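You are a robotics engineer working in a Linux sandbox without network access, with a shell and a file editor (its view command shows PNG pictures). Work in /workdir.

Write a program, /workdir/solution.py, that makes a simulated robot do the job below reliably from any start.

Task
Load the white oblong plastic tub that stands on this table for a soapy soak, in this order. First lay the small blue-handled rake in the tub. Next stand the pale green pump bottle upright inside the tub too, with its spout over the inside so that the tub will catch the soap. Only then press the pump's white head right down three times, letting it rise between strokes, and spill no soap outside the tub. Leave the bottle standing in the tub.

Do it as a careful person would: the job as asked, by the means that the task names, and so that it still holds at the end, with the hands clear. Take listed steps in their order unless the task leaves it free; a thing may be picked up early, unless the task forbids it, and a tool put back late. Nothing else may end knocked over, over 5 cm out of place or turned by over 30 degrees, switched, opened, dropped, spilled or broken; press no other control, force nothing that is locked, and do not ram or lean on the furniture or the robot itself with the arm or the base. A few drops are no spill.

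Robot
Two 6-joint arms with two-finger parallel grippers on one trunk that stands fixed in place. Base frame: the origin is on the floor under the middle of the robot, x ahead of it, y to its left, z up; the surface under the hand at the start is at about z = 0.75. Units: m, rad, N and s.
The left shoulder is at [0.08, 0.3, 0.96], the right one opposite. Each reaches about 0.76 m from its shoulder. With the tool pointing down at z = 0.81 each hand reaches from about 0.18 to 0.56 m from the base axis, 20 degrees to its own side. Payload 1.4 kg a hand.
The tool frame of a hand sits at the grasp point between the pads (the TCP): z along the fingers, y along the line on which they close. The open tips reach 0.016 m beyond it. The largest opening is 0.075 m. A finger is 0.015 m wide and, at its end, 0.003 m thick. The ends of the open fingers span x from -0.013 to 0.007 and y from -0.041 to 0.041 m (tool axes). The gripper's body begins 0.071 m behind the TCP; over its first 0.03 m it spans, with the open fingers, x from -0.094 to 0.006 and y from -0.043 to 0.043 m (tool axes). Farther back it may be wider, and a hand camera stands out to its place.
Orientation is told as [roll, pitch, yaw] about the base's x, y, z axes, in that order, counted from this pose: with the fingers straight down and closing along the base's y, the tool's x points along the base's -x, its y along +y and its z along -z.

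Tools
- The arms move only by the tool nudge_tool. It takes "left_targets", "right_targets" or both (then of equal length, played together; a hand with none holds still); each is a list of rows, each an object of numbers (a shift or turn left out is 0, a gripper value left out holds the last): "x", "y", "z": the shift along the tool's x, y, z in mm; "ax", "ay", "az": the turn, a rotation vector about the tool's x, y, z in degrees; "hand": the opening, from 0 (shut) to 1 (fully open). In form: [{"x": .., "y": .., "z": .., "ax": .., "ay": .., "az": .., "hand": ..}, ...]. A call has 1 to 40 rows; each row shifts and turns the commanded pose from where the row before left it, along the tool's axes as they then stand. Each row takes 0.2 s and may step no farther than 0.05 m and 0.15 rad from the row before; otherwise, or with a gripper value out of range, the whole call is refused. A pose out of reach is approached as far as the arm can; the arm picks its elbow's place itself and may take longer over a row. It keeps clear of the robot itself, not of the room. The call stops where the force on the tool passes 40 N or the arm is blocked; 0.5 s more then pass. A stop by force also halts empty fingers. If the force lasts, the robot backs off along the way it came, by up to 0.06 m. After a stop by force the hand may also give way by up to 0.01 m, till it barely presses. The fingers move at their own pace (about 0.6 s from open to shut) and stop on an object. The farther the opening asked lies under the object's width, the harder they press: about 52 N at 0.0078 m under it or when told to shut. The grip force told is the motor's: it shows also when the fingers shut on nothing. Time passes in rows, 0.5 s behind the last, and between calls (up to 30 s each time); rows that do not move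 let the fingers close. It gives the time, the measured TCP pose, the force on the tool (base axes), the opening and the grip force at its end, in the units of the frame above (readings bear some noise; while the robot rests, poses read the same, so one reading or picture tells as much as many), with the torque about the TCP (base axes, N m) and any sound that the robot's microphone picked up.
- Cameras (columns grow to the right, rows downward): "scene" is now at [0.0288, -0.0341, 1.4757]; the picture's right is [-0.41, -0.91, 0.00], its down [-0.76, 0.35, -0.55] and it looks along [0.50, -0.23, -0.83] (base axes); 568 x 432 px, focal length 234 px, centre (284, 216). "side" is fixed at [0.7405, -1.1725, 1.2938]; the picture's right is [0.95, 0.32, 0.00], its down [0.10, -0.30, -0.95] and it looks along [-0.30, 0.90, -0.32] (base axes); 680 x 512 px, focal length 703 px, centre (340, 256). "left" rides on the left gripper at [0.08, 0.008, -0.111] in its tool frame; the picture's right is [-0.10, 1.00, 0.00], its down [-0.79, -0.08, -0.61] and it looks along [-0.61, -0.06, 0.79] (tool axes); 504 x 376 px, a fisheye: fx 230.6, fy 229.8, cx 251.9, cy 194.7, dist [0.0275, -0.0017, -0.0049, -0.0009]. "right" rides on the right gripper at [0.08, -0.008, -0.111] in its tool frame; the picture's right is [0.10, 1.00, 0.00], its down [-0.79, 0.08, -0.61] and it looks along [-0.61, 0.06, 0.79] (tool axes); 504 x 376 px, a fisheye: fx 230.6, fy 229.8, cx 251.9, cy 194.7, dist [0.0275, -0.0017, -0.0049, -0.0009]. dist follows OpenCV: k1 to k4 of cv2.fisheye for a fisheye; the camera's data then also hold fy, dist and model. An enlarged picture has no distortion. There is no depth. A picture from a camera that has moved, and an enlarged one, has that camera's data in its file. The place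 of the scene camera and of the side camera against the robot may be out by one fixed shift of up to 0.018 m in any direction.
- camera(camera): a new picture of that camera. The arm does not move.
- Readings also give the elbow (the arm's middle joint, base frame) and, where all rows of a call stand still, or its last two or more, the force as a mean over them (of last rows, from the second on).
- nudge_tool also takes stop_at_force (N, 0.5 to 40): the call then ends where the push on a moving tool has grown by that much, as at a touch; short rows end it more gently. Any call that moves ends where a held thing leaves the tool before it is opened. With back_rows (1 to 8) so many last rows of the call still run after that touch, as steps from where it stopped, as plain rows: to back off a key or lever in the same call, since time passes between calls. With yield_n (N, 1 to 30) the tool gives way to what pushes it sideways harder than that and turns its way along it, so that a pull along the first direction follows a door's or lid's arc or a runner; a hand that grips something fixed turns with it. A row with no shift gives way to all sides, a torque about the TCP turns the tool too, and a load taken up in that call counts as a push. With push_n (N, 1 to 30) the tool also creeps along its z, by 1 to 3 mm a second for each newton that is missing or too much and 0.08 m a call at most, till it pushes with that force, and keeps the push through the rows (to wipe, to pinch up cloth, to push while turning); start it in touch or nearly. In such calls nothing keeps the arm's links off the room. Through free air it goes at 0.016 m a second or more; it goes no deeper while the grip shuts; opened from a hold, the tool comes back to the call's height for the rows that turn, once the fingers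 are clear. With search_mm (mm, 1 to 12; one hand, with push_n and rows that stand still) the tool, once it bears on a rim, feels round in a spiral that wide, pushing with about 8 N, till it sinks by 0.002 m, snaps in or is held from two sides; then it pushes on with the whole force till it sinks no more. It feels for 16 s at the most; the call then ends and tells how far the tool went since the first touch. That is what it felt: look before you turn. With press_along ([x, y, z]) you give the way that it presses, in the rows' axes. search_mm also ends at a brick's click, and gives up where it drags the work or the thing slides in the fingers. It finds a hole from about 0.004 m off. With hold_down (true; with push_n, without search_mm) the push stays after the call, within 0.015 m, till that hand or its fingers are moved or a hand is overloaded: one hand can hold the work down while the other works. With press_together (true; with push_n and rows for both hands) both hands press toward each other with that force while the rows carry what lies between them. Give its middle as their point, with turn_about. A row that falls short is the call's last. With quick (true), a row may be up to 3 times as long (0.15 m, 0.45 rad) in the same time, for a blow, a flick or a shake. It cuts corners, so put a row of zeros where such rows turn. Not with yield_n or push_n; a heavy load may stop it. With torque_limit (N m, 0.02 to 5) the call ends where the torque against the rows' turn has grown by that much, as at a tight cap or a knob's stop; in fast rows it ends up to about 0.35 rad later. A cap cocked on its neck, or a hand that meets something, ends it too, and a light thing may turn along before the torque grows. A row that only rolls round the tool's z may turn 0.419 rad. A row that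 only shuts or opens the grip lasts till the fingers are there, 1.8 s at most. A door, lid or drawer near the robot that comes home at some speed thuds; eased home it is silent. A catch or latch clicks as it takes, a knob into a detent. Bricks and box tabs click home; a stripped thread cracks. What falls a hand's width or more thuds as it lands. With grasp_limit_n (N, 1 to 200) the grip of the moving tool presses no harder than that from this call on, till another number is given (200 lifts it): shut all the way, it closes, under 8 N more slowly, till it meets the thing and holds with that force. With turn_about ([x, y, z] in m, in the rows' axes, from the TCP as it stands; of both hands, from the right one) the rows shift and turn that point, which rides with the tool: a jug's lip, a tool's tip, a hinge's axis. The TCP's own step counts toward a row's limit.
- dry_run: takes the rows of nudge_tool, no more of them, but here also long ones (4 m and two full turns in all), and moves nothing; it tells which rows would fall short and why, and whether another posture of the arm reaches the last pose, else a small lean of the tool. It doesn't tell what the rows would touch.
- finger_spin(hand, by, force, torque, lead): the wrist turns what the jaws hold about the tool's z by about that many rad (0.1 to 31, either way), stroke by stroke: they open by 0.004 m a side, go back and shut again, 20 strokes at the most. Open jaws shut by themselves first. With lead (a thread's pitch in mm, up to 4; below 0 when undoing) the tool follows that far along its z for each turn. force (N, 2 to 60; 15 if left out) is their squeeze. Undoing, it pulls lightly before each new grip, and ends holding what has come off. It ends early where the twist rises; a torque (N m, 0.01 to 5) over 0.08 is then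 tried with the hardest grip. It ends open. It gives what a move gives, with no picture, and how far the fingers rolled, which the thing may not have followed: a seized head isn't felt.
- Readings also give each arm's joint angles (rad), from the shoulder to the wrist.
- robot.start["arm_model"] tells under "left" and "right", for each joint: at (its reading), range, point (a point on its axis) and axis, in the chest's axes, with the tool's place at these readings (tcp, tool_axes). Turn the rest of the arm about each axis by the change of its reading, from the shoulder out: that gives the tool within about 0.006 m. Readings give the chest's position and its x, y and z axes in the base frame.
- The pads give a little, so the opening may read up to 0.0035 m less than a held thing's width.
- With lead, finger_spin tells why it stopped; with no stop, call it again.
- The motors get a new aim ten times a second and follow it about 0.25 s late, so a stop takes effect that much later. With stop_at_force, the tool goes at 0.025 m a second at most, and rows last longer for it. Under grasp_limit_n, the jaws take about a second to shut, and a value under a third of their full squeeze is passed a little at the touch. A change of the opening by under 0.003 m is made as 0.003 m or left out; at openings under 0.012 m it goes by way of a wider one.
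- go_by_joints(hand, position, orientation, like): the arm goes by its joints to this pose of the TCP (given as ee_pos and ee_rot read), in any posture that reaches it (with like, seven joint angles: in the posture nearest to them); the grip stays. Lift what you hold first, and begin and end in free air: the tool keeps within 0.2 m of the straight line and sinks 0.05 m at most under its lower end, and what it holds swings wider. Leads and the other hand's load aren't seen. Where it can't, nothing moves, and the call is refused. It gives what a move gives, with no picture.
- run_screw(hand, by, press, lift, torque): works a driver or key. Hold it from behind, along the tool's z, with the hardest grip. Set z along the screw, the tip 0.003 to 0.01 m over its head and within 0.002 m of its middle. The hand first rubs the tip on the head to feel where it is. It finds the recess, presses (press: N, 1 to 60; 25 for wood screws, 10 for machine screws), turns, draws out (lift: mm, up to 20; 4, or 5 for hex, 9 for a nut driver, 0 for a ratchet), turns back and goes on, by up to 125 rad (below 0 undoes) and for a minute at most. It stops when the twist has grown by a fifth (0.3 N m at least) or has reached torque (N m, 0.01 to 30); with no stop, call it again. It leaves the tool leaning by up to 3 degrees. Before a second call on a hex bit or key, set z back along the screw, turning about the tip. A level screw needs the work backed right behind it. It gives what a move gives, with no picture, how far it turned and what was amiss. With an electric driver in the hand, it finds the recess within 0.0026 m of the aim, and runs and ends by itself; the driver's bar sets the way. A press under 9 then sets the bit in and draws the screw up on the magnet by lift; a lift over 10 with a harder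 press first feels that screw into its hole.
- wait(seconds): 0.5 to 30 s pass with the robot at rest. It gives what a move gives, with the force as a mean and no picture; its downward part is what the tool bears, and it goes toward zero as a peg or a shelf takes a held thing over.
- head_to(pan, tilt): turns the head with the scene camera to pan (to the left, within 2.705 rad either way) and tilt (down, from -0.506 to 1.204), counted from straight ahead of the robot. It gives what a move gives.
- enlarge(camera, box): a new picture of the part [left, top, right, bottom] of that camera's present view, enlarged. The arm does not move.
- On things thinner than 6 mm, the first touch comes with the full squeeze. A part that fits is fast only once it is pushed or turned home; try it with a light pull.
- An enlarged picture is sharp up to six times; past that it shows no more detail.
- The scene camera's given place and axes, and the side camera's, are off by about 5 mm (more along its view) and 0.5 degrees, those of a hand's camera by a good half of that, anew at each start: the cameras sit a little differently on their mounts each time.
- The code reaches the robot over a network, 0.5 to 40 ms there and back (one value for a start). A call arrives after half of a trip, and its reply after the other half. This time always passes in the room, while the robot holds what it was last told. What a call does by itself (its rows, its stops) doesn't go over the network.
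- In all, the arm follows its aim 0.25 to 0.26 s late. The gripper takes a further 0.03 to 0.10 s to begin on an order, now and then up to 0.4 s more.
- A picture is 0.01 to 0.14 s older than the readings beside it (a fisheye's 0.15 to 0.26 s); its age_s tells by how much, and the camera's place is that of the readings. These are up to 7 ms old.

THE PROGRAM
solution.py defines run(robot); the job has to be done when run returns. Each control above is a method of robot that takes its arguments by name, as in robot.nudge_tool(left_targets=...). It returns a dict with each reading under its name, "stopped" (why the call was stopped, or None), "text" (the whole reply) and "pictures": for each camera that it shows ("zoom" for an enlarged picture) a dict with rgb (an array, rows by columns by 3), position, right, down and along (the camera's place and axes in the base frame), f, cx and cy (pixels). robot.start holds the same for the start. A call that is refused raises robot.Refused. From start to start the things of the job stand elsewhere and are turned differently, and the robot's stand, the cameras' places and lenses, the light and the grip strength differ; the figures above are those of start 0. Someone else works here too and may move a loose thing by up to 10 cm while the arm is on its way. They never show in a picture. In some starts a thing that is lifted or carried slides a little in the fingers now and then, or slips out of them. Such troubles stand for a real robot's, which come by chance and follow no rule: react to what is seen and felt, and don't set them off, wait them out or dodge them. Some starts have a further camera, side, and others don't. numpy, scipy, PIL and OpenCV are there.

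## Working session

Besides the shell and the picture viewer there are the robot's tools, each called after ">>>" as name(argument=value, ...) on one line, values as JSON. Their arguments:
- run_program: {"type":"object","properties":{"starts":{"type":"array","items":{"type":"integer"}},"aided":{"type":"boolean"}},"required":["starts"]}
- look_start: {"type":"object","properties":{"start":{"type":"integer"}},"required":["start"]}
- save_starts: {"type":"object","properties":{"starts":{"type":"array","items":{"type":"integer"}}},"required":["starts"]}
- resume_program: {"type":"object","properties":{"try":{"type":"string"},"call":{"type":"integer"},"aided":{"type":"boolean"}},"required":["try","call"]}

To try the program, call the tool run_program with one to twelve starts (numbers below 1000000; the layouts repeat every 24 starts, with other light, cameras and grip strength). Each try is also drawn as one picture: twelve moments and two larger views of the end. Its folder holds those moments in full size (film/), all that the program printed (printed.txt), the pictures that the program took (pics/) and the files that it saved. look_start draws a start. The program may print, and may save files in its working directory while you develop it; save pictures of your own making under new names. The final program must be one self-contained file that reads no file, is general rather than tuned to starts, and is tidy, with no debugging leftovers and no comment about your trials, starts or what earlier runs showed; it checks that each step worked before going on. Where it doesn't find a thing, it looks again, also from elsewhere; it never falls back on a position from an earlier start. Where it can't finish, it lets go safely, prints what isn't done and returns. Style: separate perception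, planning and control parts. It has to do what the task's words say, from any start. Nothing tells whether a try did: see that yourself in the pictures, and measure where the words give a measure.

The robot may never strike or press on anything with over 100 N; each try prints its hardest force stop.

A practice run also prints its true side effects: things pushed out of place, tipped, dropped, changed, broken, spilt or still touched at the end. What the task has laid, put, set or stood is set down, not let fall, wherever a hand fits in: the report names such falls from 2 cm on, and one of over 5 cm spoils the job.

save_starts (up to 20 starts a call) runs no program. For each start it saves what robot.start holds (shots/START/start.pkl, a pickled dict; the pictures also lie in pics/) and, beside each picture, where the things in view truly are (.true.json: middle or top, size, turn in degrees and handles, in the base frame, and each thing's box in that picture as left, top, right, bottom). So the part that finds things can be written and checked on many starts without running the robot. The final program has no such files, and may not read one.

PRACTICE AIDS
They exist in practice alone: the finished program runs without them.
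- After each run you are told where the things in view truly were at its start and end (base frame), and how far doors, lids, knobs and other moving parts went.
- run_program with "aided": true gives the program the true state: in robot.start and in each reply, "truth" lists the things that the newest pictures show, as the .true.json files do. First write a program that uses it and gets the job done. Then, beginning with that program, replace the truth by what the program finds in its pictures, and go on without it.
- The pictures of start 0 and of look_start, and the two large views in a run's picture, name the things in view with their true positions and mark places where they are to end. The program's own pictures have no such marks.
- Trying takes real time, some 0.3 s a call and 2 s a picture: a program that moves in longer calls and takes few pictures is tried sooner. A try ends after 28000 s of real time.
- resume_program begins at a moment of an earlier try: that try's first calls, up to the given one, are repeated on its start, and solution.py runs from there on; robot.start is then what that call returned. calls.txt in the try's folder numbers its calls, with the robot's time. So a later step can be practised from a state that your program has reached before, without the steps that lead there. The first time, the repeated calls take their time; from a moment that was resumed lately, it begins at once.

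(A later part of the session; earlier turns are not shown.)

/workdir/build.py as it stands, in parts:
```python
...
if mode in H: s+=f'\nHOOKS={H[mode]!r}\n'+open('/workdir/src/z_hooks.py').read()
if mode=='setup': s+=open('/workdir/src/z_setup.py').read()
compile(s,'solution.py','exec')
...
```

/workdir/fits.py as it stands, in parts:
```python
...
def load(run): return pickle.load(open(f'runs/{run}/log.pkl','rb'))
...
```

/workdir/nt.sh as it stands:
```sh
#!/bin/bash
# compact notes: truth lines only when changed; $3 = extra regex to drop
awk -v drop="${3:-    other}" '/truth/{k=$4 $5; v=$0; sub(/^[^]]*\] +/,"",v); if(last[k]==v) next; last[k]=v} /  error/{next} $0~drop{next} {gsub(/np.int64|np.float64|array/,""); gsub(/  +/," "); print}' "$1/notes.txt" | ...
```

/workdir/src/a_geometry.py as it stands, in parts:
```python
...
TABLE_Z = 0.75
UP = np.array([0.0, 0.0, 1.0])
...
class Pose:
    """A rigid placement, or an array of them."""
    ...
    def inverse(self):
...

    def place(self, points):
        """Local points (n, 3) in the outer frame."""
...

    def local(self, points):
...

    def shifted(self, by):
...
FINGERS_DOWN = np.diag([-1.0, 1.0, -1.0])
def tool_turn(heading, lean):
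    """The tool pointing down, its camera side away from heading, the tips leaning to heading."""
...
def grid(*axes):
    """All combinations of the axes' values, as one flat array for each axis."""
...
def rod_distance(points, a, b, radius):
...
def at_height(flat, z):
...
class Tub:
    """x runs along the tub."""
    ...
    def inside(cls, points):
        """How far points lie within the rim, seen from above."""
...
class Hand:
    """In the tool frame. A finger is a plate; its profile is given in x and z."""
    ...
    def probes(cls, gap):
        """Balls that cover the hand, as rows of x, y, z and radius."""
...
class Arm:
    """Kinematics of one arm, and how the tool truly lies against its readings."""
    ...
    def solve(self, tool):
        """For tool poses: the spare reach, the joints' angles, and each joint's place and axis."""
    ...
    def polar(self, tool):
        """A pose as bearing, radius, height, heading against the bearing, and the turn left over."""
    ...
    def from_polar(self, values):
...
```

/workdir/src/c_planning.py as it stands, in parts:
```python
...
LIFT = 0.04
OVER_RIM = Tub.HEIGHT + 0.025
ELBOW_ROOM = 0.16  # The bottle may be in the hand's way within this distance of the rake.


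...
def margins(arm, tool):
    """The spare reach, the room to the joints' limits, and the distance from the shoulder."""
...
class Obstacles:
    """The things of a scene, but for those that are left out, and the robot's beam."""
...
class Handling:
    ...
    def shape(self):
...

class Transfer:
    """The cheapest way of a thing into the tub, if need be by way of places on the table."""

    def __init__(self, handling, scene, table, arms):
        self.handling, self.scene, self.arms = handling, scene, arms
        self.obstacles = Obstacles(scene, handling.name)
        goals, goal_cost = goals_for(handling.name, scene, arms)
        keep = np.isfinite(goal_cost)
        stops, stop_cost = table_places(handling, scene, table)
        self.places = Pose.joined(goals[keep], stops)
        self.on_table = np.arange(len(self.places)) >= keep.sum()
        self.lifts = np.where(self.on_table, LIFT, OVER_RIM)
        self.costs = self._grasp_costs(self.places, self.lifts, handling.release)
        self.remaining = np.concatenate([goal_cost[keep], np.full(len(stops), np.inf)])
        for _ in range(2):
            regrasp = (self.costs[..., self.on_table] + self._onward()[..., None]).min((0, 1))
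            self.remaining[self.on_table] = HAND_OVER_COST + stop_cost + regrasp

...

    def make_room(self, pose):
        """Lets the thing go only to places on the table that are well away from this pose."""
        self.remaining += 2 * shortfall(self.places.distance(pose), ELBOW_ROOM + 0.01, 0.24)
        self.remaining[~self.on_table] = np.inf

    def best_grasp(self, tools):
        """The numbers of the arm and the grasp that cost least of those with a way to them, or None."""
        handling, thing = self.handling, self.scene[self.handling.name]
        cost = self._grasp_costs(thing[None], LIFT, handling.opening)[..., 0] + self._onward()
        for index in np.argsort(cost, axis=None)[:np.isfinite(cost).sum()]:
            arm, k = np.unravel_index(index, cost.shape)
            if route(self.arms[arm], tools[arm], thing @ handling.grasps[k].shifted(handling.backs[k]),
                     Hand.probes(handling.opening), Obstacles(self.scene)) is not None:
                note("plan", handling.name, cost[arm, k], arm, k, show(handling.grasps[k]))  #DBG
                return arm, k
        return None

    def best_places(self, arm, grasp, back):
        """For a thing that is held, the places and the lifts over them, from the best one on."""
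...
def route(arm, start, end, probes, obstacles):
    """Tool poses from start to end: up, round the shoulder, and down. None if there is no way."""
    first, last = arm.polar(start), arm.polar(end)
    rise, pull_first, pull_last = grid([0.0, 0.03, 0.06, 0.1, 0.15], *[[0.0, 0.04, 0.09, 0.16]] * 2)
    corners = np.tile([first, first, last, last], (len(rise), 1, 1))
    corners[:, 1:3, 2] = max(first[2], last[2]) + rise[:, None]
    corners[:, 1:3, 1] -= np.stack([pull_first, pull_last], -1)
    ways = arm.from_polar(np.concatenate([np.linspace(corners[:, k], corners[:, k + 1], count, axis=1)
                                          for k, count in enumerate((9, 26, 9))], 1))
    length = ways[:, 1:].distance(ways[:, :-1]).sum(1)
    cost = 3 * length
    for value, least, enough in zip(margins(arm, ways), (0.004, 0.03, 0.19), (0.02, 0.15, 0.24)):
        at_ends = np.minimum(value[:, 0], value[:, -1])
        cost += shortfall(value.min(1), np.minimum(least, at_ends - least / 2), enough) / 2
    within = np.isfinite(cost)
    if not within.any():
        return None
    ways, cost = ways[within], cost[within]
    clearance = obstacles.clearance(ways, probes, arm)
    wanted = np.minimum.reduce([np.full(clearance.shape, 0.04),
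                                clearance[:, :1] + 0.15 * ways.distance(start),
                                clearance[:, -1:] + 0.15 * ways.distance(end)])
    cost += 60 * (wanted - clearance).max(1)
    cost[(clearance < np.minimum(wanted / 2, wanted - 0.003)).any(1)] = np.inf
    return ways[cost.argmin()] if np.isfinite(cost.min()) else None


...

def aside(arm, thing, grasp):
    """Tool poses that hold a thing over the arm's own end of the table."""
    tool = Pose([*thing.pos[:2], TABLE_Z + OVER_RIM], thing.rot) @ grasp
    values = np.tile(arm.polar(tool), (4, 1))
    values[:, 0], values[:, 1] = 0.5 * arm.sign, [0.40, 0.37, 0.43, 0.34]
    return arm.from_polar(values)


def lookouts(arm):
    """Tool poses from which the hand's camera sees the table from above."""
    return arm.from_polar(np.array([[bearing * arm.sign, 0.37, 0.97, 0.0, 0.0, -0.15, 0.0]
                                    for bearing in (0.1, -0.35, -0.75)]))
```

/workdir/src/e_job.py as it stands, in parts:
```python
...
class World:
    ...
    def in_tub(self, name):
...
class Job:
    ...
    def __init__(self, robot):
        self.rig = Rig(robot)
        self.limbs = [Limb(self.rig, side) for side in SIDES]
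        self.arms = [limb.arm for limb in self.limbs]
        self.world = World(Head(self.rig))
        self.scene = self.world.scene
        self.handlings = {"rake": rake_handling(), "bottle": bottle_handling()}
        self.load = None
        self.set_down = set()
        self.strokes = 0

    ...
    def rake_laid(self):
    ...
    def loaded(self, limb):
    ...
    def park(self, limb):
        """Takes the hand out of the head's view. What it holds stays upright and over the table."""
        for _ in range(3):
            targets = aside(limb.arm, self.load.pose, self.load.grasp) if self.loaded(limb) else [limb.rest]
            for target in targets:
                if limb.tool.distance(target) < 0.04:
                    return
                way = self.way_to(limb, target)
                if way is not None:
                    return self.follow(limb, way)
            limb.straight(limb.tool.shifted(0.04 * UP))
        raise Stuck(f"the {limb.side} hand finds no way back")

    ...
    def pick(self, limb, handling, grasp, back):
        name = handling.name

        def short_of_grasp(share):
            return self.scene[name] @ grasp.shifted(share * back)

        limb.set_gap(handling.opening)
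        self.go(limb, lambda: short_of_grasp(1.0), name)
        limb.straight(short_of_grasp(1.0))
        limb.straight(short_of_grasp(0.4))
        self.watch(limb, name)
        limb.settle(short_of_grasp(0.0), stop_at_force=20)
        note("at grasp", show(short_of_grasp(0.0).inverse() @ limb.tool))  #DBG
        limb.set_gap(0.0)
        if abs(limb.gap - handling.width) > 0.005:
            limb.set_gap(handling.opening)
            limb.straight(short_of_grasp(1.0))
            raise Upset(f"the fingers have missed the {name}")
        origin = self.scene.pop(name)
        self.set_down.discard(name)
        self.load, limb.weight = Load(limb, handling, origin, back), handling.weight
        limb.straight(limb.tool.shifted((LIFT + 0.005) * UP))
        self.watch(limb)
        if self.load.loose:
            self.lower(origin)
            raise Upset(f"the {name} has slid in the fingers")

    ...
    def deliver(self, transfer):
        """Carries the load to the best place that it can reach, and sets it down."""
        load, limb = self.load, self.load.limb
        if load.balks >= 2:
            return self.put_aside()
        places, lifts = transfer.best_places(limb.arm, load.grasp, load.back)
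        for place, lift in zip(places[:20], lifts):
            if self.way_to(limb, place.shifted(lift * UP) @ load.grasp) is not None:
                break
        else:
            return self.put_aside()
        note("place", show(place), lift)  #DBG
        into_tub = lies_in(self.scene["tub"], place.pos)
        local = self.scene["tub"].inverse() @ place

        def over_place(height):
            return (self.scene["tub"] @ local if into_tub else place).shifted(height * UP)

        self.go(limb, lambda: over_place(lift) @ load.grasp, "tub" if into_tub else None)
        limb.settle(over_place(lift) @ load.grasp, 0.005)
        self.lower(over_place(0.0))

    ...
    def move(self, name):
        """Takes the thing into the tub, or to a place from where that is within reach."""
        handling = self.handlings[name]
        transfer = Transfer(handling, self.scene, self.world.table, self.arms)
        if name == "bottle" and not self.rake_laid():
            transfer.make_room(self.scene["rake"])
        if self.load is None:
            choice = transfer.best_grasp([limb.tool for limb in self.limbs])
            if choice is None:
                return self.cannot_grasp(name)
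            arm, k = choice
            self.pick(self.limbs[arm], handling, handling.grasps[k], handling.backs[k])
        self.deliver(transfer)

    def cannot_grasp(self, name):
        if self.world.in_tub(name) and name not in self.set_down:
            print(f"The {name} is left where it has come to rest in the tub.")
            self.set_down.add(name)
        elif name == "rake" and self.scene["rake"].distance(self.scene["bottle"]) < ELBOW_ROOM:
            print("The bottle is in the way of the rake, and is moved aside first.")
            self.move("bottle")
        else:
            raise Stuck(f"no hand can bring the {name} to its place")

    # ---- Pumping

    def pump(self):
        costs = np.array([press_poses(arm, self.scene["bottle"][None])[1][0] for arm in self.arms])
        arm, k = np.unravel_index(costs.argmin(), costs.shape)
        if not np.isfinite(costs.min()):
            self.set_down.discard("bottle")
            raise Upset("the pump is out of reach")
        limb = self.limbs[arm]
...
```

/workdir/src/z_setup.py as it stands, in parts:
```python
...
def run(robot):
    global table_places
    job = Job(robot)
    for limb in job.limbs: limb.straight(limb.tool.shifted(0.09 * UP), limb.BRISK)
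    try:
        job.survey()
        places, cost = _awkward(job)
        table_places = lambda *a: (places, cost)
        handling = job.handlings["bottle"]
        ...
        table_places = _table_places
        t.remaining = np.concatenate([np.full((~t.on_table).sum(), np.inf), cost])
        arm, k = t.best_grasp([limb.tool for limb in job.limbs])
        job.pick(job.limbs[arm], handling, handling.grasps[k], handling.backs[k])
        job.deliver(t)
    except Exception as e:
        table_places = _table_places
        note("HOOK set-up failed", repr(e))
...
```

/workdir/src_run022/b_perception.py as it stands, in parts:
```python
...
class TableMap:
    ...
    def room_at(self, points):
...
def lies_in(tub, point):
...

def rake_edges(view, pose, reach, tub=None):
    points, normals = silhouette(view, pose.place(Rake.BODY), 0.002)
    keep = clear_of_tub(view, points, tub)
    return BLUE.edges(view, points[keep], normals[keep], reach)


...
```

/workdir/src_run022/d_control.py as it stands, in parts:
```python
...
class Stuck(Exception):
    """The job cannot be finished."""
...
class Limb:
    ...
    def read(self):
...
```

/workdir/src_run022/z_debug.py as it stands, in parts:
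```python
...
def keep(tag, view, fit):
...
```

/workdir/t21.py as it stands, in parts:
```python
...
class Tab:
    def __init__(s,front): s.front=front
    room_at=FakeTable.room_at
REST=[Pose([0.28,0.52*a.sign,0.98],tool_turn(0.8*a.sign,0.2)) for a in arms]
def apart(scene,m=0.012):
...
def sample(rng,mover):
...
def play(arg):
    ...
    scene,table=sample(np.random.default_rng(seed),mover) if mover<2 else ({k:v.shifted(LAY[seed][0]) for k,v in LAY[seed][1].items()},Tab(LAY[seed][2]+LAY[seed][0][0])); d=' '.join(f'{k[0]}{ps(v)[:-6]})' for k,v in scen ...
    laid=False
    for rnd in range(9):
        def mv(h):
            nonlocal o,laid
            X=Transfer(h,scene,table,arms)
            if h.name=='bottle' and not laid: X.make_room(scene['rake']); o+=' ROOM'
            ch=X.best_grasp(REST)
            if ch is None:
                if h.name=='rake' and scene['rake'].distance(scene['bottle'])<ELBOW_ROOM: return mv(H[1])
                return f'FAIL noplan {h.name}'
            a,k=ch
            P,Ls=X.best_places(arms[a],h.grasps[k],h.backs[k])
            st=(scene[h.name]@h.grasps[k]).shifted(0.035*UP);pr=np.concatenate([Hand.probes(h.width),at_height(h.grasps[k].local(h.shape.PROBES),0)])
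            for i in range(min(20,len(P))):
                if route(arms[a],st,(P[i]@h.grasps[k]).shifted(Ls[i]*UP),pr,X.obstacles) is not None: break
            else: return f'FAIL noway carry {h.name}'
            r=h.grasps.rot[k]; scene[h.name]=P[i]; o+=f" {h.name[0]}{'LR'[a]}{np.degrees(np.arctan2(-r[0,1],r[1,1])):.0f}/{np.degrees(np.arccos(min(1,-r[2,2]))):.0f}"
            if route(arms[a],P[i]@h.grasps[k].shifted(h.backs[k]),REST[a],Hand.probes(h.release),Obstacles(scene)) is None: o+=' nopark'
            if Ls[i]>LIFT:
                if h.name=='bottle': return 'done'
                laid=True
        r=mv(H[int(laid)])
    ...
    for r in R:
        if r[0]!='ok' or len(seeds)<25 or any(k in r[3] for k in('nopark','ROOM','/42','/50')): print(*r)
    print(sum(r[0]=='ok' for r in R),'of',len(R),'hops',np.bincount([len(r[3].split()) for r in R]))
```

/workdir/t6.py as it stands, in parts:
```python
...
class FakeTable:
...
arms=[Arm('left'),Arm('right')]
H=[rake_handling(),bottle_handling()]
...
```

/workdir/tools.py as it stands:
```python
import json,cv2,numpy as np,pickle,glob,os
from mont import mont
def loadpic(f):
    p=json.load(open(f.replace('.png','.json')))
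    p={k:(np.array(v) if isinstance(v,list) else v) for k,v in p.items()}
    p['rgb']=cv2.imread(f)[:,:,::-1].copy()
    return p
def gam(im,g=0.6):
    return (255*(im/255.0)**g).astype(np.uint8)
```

```bash
cd /workdir; for s in 0 7 8 12; do echo "== $s"; grep -E "HOOK|plan " runs/023_start$s/notes.txt | sed -E "s/np.float64|np.int64//g; s/'tub': '[^']*', //" | cut -c1-170; done; echo == 9; ./nt.sh runs/023_start9 150 '    other|way |sink|truth' | tail -16; cat /tmp/mc0.txt /tmp/mc1.txt | cut -c1-190
```

```text
== 0
[13 11.9] HOOK candidates 500
[13 11.9] HOOK set-up failed TypeError('cannot unpack non-iterable NoneType object')
[13 11.9] HOOK set-up done {'bottle': '(0.4897,-0.0189,0.7500 y-159.1 t0.0)', 'rake': '(0.4100,0.1210,0.7500 y33.7 t0.0)'}
[26 25.2] plan rake 1.5183496649821229 1 4 (-0.0055,0.0000,0.0214 y180.0 t160.0)
[72 87.6] plan bottle 1.8609460818396077 1 46 (0.0043,-0.0008,0.1267 y-10.0 t152.0)
== 7
[13 11.5] HOOK candidates 500
[13 11.5] plan bottle 3.6479252149686596 0 57 (0.0040,0.0007,0.1261 y10.0 t145.0)
[43 55.6] HOOK set-up done {'rake': '(0.3913,0.2446,0.7500 y-49.1 t0.0)', 'bottle': '(0.5747,0.0328,0.7500 y104.8 t0.0)'}
[56 65.0] plan rake 2.7387476688254297 0 2 (0.0000,0.0000,0.0200 y180.0 t180.0)
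[96 118.4] plan rake 0.4216639851214018 1 3 (-0.0028,0.0000,0.0210 y180.0 t170.0)
[141 174.9] plan bottle 8.413220429725559 1 2 (-0.0028,0.0016,0.1252 y150.0 t130.0)
== 8
[13 11.8] HOOK candidates 99
[13 11.8] plan bottle 2.256701749316231 0 47 (0.0040,-0.0007,0.1261 y-10.0 t145.0)
[42 64.0] HOOK set-up done {'rake': '(0.3973,0.0361,0.7500 y-173.1 t0.0)', 'bottle': '(0.4526,-0.0265,0.7500 y-157.3 t0.0)'}
[55 73.1] plan bottle 2.9029630282009555 1 50 (0.0047,-0.0000,0.1273 y-0.0 t160.0)
[78 106.3] plan bottle 2.989350276882004 1 50 (0.0047,-0.0000,0.1273 y-0.0 t160.0)
[117 159.9] plan rake 1.4096358742992405 1 10 (0.0055,-0.0000,0.0214 y-0.0 t160.0)
[161 217.2] plan bottle 0.46804395244997865 1 23 (-0.0048,-0.0009,0.1281 y-170.0 t170.0)
== 12
[13 11.7] HOOK candidates 59
[13 11.7] plan bottle 0.19902017496494295 0 16 (-0.0049,0.0000,0.1281 y180.0 t170.0)
[41 60.1] HOOK set-up done {'rake': '(0.3276,0.0696,0.7500 y83.7 t0.0)', 'bottle': '(0.4020,0.0599,0.7500 y-43.8 t0.0)'}
[54 69.3] plan rake 5.334306632805004 0 0 (0.0055,0.0000,0.0211 y180.0 t160.0)
[88 114.8] plan rake 0.24359369718763058 1 3 (-0.0028,0.0000,0.0210 y180.0 t170.0)
[130 171.3] plan bottle 0.7719005429176289 0 19 (-0.0041,0.0000,0.1261 y180.0 t145.0)
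== 9
[39 54.2] down (0.3828,0.1845,0.7446 y-10.5 t0.7) for (0.3816,0.1852,0.7500 y-10.6 t0.0) [-0.7 -0.7 -1.3]
[42 57.3] look left True ((375), 427) tool (0.3591,0.1883,0.9528 y175.1 t170.9)
[42 57.3] refit bottle (0.3819,0.1852,0.7500 y-10.6 t0.0) 0.86 114 [-0.9 0.7 0. ]
[43 61.6] HOOK set-up done {'tub': '(0.4167,-0.2357,0.7500 y100.0 t0.0)', 'rake': '(0.3255,0.1635,0.7500 y-99.7 t0.0)', 'bottle': '(0.3819,0.1852,0.75
[49 68.2] EXC Traceback (most recent call last):
 File "solution.py", line 1935, in run
 job.work()
 ~~~~~~~~^^
 File "solution.py", line 1906, in work
 self.survey()
 ~~~~~~~~~~~^^
 File "solution.py", line 1752, in survey
 self.park(limb)
 ~~~~~~~~~^^^^^^
 File "solution.py", line 1728, in park

FAIL noway carry rake 109 t(0.4450,-0.2032,0.7500 y35.7) r(0.4187,0.2014,0.7500 y1.4) b(0.4606,0.1218,0.7500 y-105.3)  ROOM bL10/20 rL-0/0
ok 161 t(0.5343,-0.1412,0.7500 y31.5) r(0.4214,0.1228,0.7500 y-92.6) b(0.5466,0.0683,0.7500 y57.9)  rR180/30 bR-10/42
ok 180 t(0.3844,-0.1585,0.7500 y-116.0) r(0.2872,0.2141,0.7500 y166.4) b(0.3769,0.1275,0.7500 y-63.2)  ROOM bL-0/10 rL180/0 rR-0/0 bR-0/10
159 of 160 hops [ 0  0 34 84 41  1]
FAIL noway carry rake 327 t(0.4571,-0.1535,0.7500 y98.5) r(0.5046,0.2186,0.7500 y60.4) b(0.4541,0.0698,0.7500 y81.5) 
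ok 341 t(0.4706,-0.1244,0.7500 y-13.4) r(0.3812,0.1948,0.7500 y134.1) b(0.6036,0.1306,0.7500 y-94.9)  rL180/0 rR-0/10 bL30/50
ok 344 t(0.5672,-0.1728,0.7500 y-88.6) r(0.3675,0.1964,0.7500 y-100.3) b(0.5453,0.0563,0.7500 y70.5)  rR180/30 bR-20/42
ok 352 t(0.4837,-0.2891,0.7500 y129.2) r(0.4230,0.1358,0.7500 y125.5) b(0.5812,0.0667,0.7500 y45.9)  rL180/0 rR-0/10 bR-0/50
ok 368 t(0.5119,-0.2259,0.7500 y15.9) r(0.4042,0.0353,0.7500 y171.7) b(0.4859,0.0499,0.7500 y-166.6)  ROOM bL170/20 rR180/20 bL180/10 bR-0/20
ok 373 t(0.5200,-0.0743,0.7500 y82.8) r(0.3722,0.1366,0.7500 y94.7) b(0.4474,0.1461,0.7500 y-8.3)  ROOM bL-0/20 rR-0/20 bR-10/28
ok 374 t(0.4435,-0.2737,0.7500 y27.5) r(0.4217,0.0392,0.7500 y171.1) b(0.5437,-0.0195,0.7500 y100.9)  rR180/20 bR-20/42
FAIL hops 378 t(0.5022,-0.1579,0.7500 y-105.2) r(0.3822,0.2233,0.7500 y-135.8) b(0.4177,0.1778,0.7500 y-45.5)  ROOM bL-0/10 rL180/0 rL180/0 rL180/0 rL180/0 rL180/0 rL180/0 rL180/0 rL180/0
ok 396 t(0.4331,-0.1818,0.7500 y45.5) r(0.4551,0.2611,0.7500 y-50.6) b(0.5652,0.0210,0.7500 y-92.2)  rL-0/0 rR-0/0 bL20/42 bR-0/10
ok 398 t(0.4807,-0.1103,0.7500 y51.1) r(0.4698,0.2590,0.7500 y-165.5) b(0.5401,0.0834,0.7500 y-116.7)  rL180/0 rR-0/10 bL30/50 bR-0/20
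FAIL noway carry rake 417 t(0.4995,-0.1443,0.7500 y42.4) r(0.4215,0.2676,0.7500 y105.5) b(0.3895,0.1647,0.7500 y69.7) 
ok 419 t(0.4686,-0.0706,0.7500 y-0.0) r(0.4476,0.2077,0.7500 y-54.8) b(0.5537,0.0892,0.7500 y-117.2)  rL-0/10 rR-0/20 bL30/50
117 of 120 hops [ 2  0 28 55 33  1  0  0  0  0  1]
```

```bash
cd /workdir && python - <<'E'
from dev import *
L=pickle.load(open('runs/023_start9/log.pkl','rb'))
for l in L:
    if l['kind']=='call' and l['n']>=42:
        r=l['reply']; print(l['n'],l['control'],list(l['arguments'])[:1],r.get('left_ee_pos'),r.get('left_ee_rot'),r.get('left_joint angles'),r.get('stopped'))
arm=Arm('left'); rest=Pose([0.28,0.52,0.98],tool_turn(0.8,0.2))
for l in L:
    if l['kind']=='call' and l['n'] in(43,46,47):
        r=l['reply']; t=Pose(r['left_ee_pos'],Rotation.from_euler('xyz',r['left_ee_rot']).as_matrix()@FINGERS_DOWN)
        print(l['n'],[round(float(m),3) for m in margins(arm,t)],arm.solve(t)[1].round(2),arm.polar(t).round(2),arm.polar(rest).round(2),route(arm,t,rest,Hand.probes(0.065),Obstacles({})) is not None)
E
```

```text
42 camera ['camera'] None None None None
43 nudge_tool ['left_targets'] [0.2693, 0.5312, 0.9891] [-0.025, -0.253, 0.811] [-0.848, 0.086, 0.0, 1.686, 1.119, 1.536, -0.037] None
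44 nudge_tool ['left_targets'] [0.2683, 0.5327, 1.0801] [-0.027, -0.258, 0.816] [-0.853, 0.166, 0.0, 1.223, 1.494, 1.536, -0.037] None
45 nudge_tool ['right_targets'] [0.2683, 0.5328, 1.0802] [-0.027, -0.258, 0.816] [-0.853, 0.166, 0.0, 1.223, 1.494, 1.536, -0.037] None
46 wait ['seconds'] [0.2683, 0.5328, 1.0802] [-0.027, -0.26, 0.816] [-0.855, 0.166, 0.0, 1.223, 1.494, 1.536, -0.037] None
47 nudge_tool ['left_targets'] [0.2712, 0.5366, 1.0885] [-0.025, -0.276, 0.817] [-0.855, 0.183, 0.0, 1.168, 1.515, 1.536, -0.038] None
48 nudge_tool ['left_targets'] [0.2726, 0.5381, 1.0919] [-0.024, -0.291, 0.817] [-0.855, 0.183, 0.0, 1.152, 1.515, 1.534, -0.038] None
49 nudge_tool ['left_targets'] [0.2745, 0.5404, 1.0964] [-0.024, -0.309, 0.817] [-0.857, 0.187, 0.0, 1.131, 1.515, 1.534, -0.038] None
50 nudge_tool ['left_targets'] [0.2778, 0.5436, 1.1014] [-0.026, -0.331, 0.817] [-0.857, 0.194, 0.0, 1.103, 1.515, 1.531, -0.038] None
51 nudge_tool ['left_targets'] [0.279, 0.5455, 1.1046] [-0.028, -0.344, 0.819] [-0.859, 0.195, 0.0, 1.089, 1.515, 1.529, -0.038] None
52 nudge_tool ['left_targets'] [0.2807, 0.5483, 1.1085] [-0.03, -0.36, 0.82] [-0.86, 0.202, 0.0, 1.066, 1.515, 1.525, -0.038] None
53 nudge_tool ['right_targets'] [0.2807, 0.5484, 1.1086] [-0.03, -0.36, 0.82] [-0.862, 0.202, 0.0, 1.066, 1.515, 1.525, -0.038] None
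43 [0.129, 0.418, 0.312] [ 0.85  0.09  1.69  1.12 -0.03  0.04] [ 0.84  0.31  0.99 -0.03 -0.02 -0.25  0.  ] [ 0.79  0.31  0.98  0.01  0.   -0.2   0.  ] True
46 [0.061, 0.041, 0.312] [ 0.86  0.16  1.22  1.49 -0.04  0.04] [ 0.84  0.31  1.08 -0.03 -0.03 -0.26  0.  ] [ 0.79  0.31  0.98  0.01  0.   -0.2   0.  ] False
47 [0.054, 0.019, 0.317] [ 0.86  0.18  1.17  1.52 -0.04  0.04] [ 0.84  0.32  1.09 -0.03 -0.02 -0.28  0.  ] [ 0.79  0.31  0.98  0.01  0.   -0.2   0.  ] False
```

```bash
cd /workdir && cat > t23.py <<'E'
from t21 import *
for seed,mover,room in((109,0,1),(327,1,0),(417,1,0),(378,1,1)):
    scene,table=sample(np.random.default_rng(seed),mover)
    if room:
        h=H[1];X=Transfer(h,scene,table,arms);X.make_room(scene['rake']);a,k=X.best_grasp(REST)
        scene['bottle']=X.best_places(arms[a],h.grasps[k],h.backs[k])[0][0]
    h=H[0];X=Transfer(h,scene,table,arms);a,k=X.best_grasp(REST)
    P,Ls=X.best_places(arms[a],h.grasps[k],h.backs[k])
    st=(scene[h.name]@h.grasps[k]).shifted(0.035*UP);pr=np.concatenate([Hand.probes(h.width),at_height(h.grasps[k].local(h.shape.PROBES),0)])
    ok=[route(arms[a],st,(P[i]@h.grasps[k]).shifted(Ls[i]*UP),pr,X.obstacles) is not None for i in range(min(80,len(P)))]
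    print(seed,{k:ps(v) for k,v in scene.items()},a,k,len(P),''.join('.#'[o] for o in ok))
    print('  best',ps(P[0]),Ls[0],'polar',arms[a].polar(st).round(2),arms[a].polar((P[0]@h.grasps[k]).shifted(Ls[0]*UP)).round(2),'first ok',[ps(P[i]) for i in np.flatnonzero(ok)[:1]])
    for dz in(0,0.05,0.1,0.15): print('   ',dz,[np.round(margins(arms[a],t.shifted(dz*UP)),3) for t in(st,(P[0]@h.grasps[k]).shifted(Ls[0]*UP))])
E
python t23.py | sed 's/array//g; s/ t0.0//g'
```

```text
109 {'tub': '(0.4450,-0.2032,0.7500 y35.7)', 'rake': '(0.4187,0.2014,0.7500 y1.4)', 'bottle': '(0.3450,-0.0600,0.7500 y-20.0)'} 0 2 597 ################################################################################
  best (0.3450,0.0600,0.7500 y-20.0) 0.04 polar [-0.27  0.37  0.8   0.29  0.    0.    0.  ] [-0.7   0.37  0.81  0.35  0.    0.    0.  ] first ok ['(0.3450,0.0600,0.7500 y-20.0)']
    0 [([0.113, 0.684, 0.372]), ([0.112, 0.668, 0.373])]
    0.05 [([0.099, 0.522, 0.372]), ([0.098, 0.505, 0.373])]
    0.1 [([0.081, 0.346, 0.372]), ([0.078, 0.328, 0.373])]
    0.15 [([0.057, 0.153, 0.372]), ([0.055, 0.132, 0.373])]
327 {'tub': '(0.4571,-0.1535,0.7500 y98.5)', 'rake': '(0.5046,0.2186,0.7500 y60.4)', 'bottle': '(0.4541,0.0698,0.7500 y81.5)'} 0 9 350 ........................................................................##.#.###
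  best (0.3200,0.0900,0.7500 y80.0) 0.04 polar [-0.18  0.45  0.81 -1.91 -0.   -0.17 -0.  ] [-0.67  0.33  0.81 -1.07 -0.   -0.17 -0.  ] first ok ['(0.3450,0.3000,0.7500 y80.0)']
    0 [([0.074, 0.173, 0.453]), ([0.188, 0.908, 0.333])]
    0.05 [([0.061, 0.173, 0.453]), ([0.17 , 0.72 , 0.333])]
    0.1 [([0.044, 0.158, 0.453]), ([0.147, 0.53 , 0.333])]
    0.15 [([ 0.021, -0.064,  0.453]), ([0.118, 0.336, 0.333])]
417 {'tub': '(0.4995,-0.1443,0.7500 y42.4)', 'rake': '(0.4215,0.2676,0.7500 y105.5)', 'bottle': '(0.3895,0.1647,0.7500 y69.7)'} 0 11 434 ................................................................................
  best (0.2950,-0.0600,0.7500 y60.0) 0.04 polar [-0.07  0.36  0.81 -1.23 -0.   -0.52 -0.  ] [-0.98  0.43  0.81 -1.12 -0.   -0.52 -0.  ] first ok []
    0 [([0.186, 0.738, 0.36 ]), ([0.131, 0.824, 0.426])]
    0.05 [([0.17 , 0.738, 0.36 ]), ([0.117, 0.748, 0.426])]
    0.1 [([0.147, 0.598, 0.36 ]), ([0.097, 0.57 , 0.426])]
    0.15 [([0.12 , 0.406, 0.36 ]), ([0.072, 0.378, 0.426])]
378 {'tub': '(0.5022,-0.1579,0.7500 y-105.2)', 'rake': '(0.3822,0.2233,0.7500 y-135.8)', 'bottle': '(0.3700,-0.0000,0.7500 y0.0)'} 0 8 448 ################################################################################
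  best (0.4200,0.0900,0.7500 y160.0) 0.04 polar [-0.23  0.33  0.8   1.01  0.    0.   -0.  ] [-0.53  0.42  0.81  0.18  0.    0.   -0.  ] first ok ['(0.4200,0.0900,0.7500 y160.0)']
    0 [([0.169, 0.815, 0.331]), ([0.067, 0.53 , 0.417])]
    0.05 [([0.153, 0.637, 0.331]), ([0.054, 0.37 , 0.417])]
    0.1 [([0.132, 0.453, 0.331]), ([0.037, 0.185, 0.417])]
    0.15 [([0.105, 0.263, 0.331]), ([ 0.015, -0.05 ,  0.417])]
```

```bash
cd /workdir && python - <<'E'
p='src/c_planning.py'; s=open(p).read()
old=s[s.index('    def make_room(self, pose):'):s.index('    def best_grasp(self, tools):')]
s=s.replace(old,'')
s=s.replace('''ELBOW_ROOM = 0.16  # The bottle may be in the hand's way within this distance of the rake.
''','')
s=s.replace('''        self.on_table = np.arange(len(self.places)) >= keep.sum()
        self.lifts = np.where(self.on_table, LIFT, OVER_RIM)''','''        at_stop = np.arange(len(self.places)) >= keep.sum()
        self.lifts = np.where(at_stop, LIFT, OVER_RIM)''')
s=s.replace('self.costs[..., self.on_table]','self.costs[..., at_stop]').replace('self.remaining[self.on_table]','self.remaining[at_stop]')
s=s.replace('''class Transfer:''','''def bottle_in_between(scene):
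    """Whether the bottle may hinder a hand that brings the rake to the tub."""
    rake, tub = scene["rake"].pos, scene["tub"]
    return not lies_in(tub, rake) and rod_distance(scene["bottle"].pos, rake, tub.pos, 0.16) < 0


class Transfer:''')
s=s.replace('''    rise, pull_first, pull_last = grid([0.0, 0.03, 0.06, 0.1, 0.15], *[[0.0, 0.04, 0.09, 0.16]] * 2)
    corners = np.tile([first, first, last, last], (len(rise), 1, 1))
    corners[:, 1:3, 2] = max(first[2], last[2]) + rise[:, None]
''','''    pulls = [0.0, 0.04, 0.09, 0.16]
    rise, pull_first, pull_last, sloping = grid([0.0, 0.03, 0.06, 0.1, 0.15, 0.19], pulls, pulls,
                                                [False, True])
    corners = np.tile([first, first, last, last], (len(rise), 1, 1))
    corners[~sloping, 1:3, 2] = max(first[2], last[2])
    corners[:, 1:3, 2] += rise[:, None]
''')
s=s.replace('''    cost = 3 * length
''','''    cost = 3 * length + 3 * sloping
''')
old=s[s.index('def aside(arm'):s.index('def lookouts')]
s=s.replace(old,'''def aside(arm, shape, thing, grasp, table):
    """Tool poses that hold a thing over the arm's own end of the table, those with room first."""
    bearing, radius = grid([0.5, 0.6, 0.35], [0.40, 0.37, 0.43, 0.34])
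    tool = Pose([*thing.pos[:2], TABLE_Z + OVER_RIM], thing.rot) @ grasp
    values = np.tile(arm.polar(tool), (len(radius), 1))
    values[:, 0], values[:, 1] = bearing * arm.sign, radius
    tools = arm.from_polar(values)
    room = table.room_at((tools @ grasp.inverse()).place(shape.FOOTPRINT)).min(-1)
    return tools[np.argsort(-np.minimum(room, 0.03), kind="stable")]


''')
open(p,'w').write(s)

p='src/e_job.py'; s=open(p).read()
s=s.replace('''        for _ in range(3):
            targets = aside(limb.arm, self.load.pose, self.load.grasp) if self.loaded(limb) else [limb.rest]
            for target in targets:''','''        load, targets = self.load, [limb.rest]
        if self.loaded(limb):
            targets = aside(limb.arm, load.shape, load.pose, load.grasp, self.world.table)
        for _ in range(3):
            for target in targets:''')
s=s.replace('''        if load.balks >= 2:
''','''        if load.balks >= 2 or load.name == "bottle" and not self.rake_laid():
''')
old=s[s.index('        if name == "bottle" and not self.rake_laid():\n            transfer.make_room'):s.index('    # ---- Pumping')]
s=s.replace(old,'''        if self.load is None:
            choice = transfer.best_grasp([limb.tool for limb in self.limbs])
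            hindered = choice is None or self.lifted.count(name) >= 2
            if name == "rake" and hindered and bottle_in_between(self.scene):
                print("The bottle is in the rake's way, and is put aside first.")
                return self.move("bottle")
            if choice is None:
                return self.leave(name)
            arm, k = choice
            self.pick(self.limbs[arm], handling, handling.grasps[k], handling.backs[k])
        self.deliver(transfer)

    def leave(self, name):
        """A thing that no hand can take will do only if it has slipped into the tub."""
        if name in self.set_down or not self.world.in_tub(name):
            raise Stuck(f"no hand can bring the {name} to its place")
        print(f"The {name} is left where it has come to rest in the tub.")
        self.set_down.add(name)

''')
s=s.replace('''        self.set_down = set()
''','''        self.lifted, self.set_down = [], set()
''')
s=s.replace('''        self.set_down.discard(name)
        self.load, limb.weight''','''        self.lifted.append(name)
        self.set_down.discard(name)
        self.load, limb.weight''')
open(p,'w').write(s)

s=open('t21.py').read()
s=s.replace("    laid=False\n","    laid=False; picks=0\n").replace("nonlocal o,laid","nonlocal o,laid,picks")
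old=s[s.index("            if h.name=='bottle' and not laid: X.make_room"):s.index("            r=h.grasps.rot[k]")]
new='''            ch=X.best_grasp(REST)
            if h.name=='rake' and (ch is None or picks>=2) and bottle_in_between(scene): o+=' ROOM'; return mv(H[1])
            if ch is None: return f'FAIL noplan {h.name}'
            a,k=ch; picks+=h.name=='rake'
            P,Ls=X.best_places(arms[a],h.grasps[k],h.backs[k])
            st=(scene[h.name]@h.grasps[k]).shifted(0.035*UP);pr=np.concatenate([Hand.probes(h.width),at_height(h.grasps[k].local(h.shape.PROBES),0)])
            for i in range(min(20,len(P)) if laid or h.name=='rake' else 0):
                if route(arms[a],st,(P[i]@h.grasps[k]).shifted(Ls[i]*UP),pr,X.obstacles) is not None: break
            else:
                table.tub=scene['tub']; o+=' aside'
                for t in aside(arms[a],h.shape,scene[h.name],h.grasps[k],table):
                    if route(arms[a],st,t,pr,X.obstacles) is not None: break
                else: return f'FAIL noway aside {h.name}'
                P=(t@h.grasps[k].inverse()).shifted(-OVER_RIM*UP)[None];Ls=[0];i=0
'''
s=s.replace(old,new).replace("    room_at=FakeTable.room_at\n","    tub=None\n    def room_at(s,p): return FakeTable.room_at(s,p) if s.tub is None else np.minimum(FakeTable.room_at(s,p),np.maximum(-Tub.inside((p-s.tub.pos)@s.tub.rot),0))\n").replace("'nopark','ROOM','/42','/50'","'nopark','ROOM','aside'")
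open('t21.py','w').write(s)
s=open('src/z_setup.py').read()
s=s.replace("(~t.on_table).sum()","(t.lifts > LIFT).sum()").replace("        job.deliver(t)\n","        job.rake_laid = lambda: True\n        job.deliver(t)\n")
open('src/z_setup.py','w').write(s)
E
export OMP_NUM_THREADS=1; time (python t21.py 0 '[49,70,73,74,109,180]'; python t21.py 1 '[327,368,373,378,417]') | sed 's/,0.7500//g'
```

```text
ok 49 t(0.4363,-0.2006 y64.9) r(0.3734,0.1694 y-160.2) b(0.3717,0.0662 y95.7)  rL180/10 rR-0/10 bR-0/20
ok 70 t(0.4559,-0.1933 y86.5) r(0.3634,0.1263 y-179.0) b(0.4410,0.0653 y-56.0)  ROOM aside bL-0/10 rR180/20 bL-0/10 bR-10/20
ok 73 t(0.3720,-0.1376 y133.8) r(0.2533,0.2060 y-37.0) b(0.3892,0.1392 y176.6)  ROOM aside bL180/28 rL-0/10 rR180/0 bL180/10 bR180/20
ok 74 t(0.4268,-0.1297 y23.3) r(0.3217,0.1127 y89.4) b(0.4001,0.1347 y166.3)  ROOM aside bL180/10 rR-0/10 bL180/10 bR-0/10
ok 109 t(0.4450,-0.2032 y35.7) r(0.4187,0.2014 y1.4) b(0.4606,0.1218 y-105.3)  ROOM aside bR170/35 rL-0/0 rR-0/0 bR-160/10
ok 180 t(0.3844,-0.1585 y-116.0) r(0.2872,0.2141 y166.4) b(0.3769,0.1275 y-63.2)  ROOM aside bL10/35 rL180/0 rR-0/0 bL-0/10 bR-0/10
6 of 6 hops [0 0 0 1 0 0 3 2]
ok 327 t(0.4571,-0.1535 y98.5) r(0.5046,0.2186 y60.4) b(0.4541,0.0698 y81.5)  aside rL180/10 rL-0/20 bR-10/35
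ok 368 t(0.5119,-0.2259 y15.9) r(0.4042,0.0353 y171.7) b(0.4859,0.0499 y-166.6)  ROOM aside bR-170/28 rR180/20 bR-170/10 bR-10/10
ok 373 t(0.5200,-0.0743 y82.8) r(0.3722,0.1366 y94.7) b(0.4474,0.1461 y-8.3)  ROOM aside bL-0/10 rR-0/20 bL-0/10 bR-10/28
ok 378 t(0.5022,-0.1579 y-105.2) r(0.3822,0.2233 y-135.8) b(0.4177,0.1778 y-45.5)  ROOM aside bL-0/10 rL180/0 rR-0/10 bL-0/10 bR-0/20
FAIL noway aside rake 417 t(0.4995,-0.1443 y42.4) r(0.4215,0.2676 y105.5) b(0.3895,0.1647 y69.7)  aside
4 of 5 hops [0 1 0 0 1 0 2 1]
real	1m28.072s
user	2m34.190s
sys	0m4.082s
```

```bash
cd /workdir && ls && wc -l src/*.py && cat build.py
```

```text
an.py
an1.pkl
an1.py
an2.py
build.py
dev.py
fits.py
mont.py
nt.sh
pics
runs
shots
solution.py
src
src_old1
src_run022
start0
summ.py
surveys.py
t1.py
t10.py
t11.py
t12.py
t13.py
t14.py
t15.py
t16.py
t17.py
t18.py
t19.py
t2.py
t20.py
t21.py
t22.py
t23.py
t3.py
t4.py
t5.py
t6.py
t7.py
t8.py
t9.py
tools.py
v
   405 src/a_geometry.py
   603 src/b_perception.py
    40 src/base0.py
   296 src/c_planning.py
    28 src/cam0.py
   191 src/d_control.py
   455 src/e_job.py
    29 src/exp1.py
    22 src/z_debug.py
    45 src/z_hooks.py
    46 src/z_setup.py
  2160 total
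import glob,sys
mode=sys.argv[1] if len(sys.argv)>1 else ''
s=''.join(open(f).read() for f in sorted(glob.glob('/workdir/src/[a-e]_*.py')))
if mode=='final': s=''.join(l for l in s.splitlines(True) if '#DBG' not in l)
else: s+='\n\n'+open('/workdir/src/z_debug.py').read()
H={'shift':['shift rake','shift bottle','shift obstacle','shift tub for rake','shift tub for bottle','shift tub for pump'],'drop':['drop rake','drop bottle'],'droprake':['drop rake']}
if mode in H: s+=f'\nHOOKS={H[mode]!r}\n'+open('/workdir/src/z_hooks.py').read()
if mode=='setup': s+=open('/workdir/src/z_setup.py').read()
compile(s,'solution.py','exec')
open('/workdir/solution.py','w').write(s);print(len(s.splitlines()),'lines')
```

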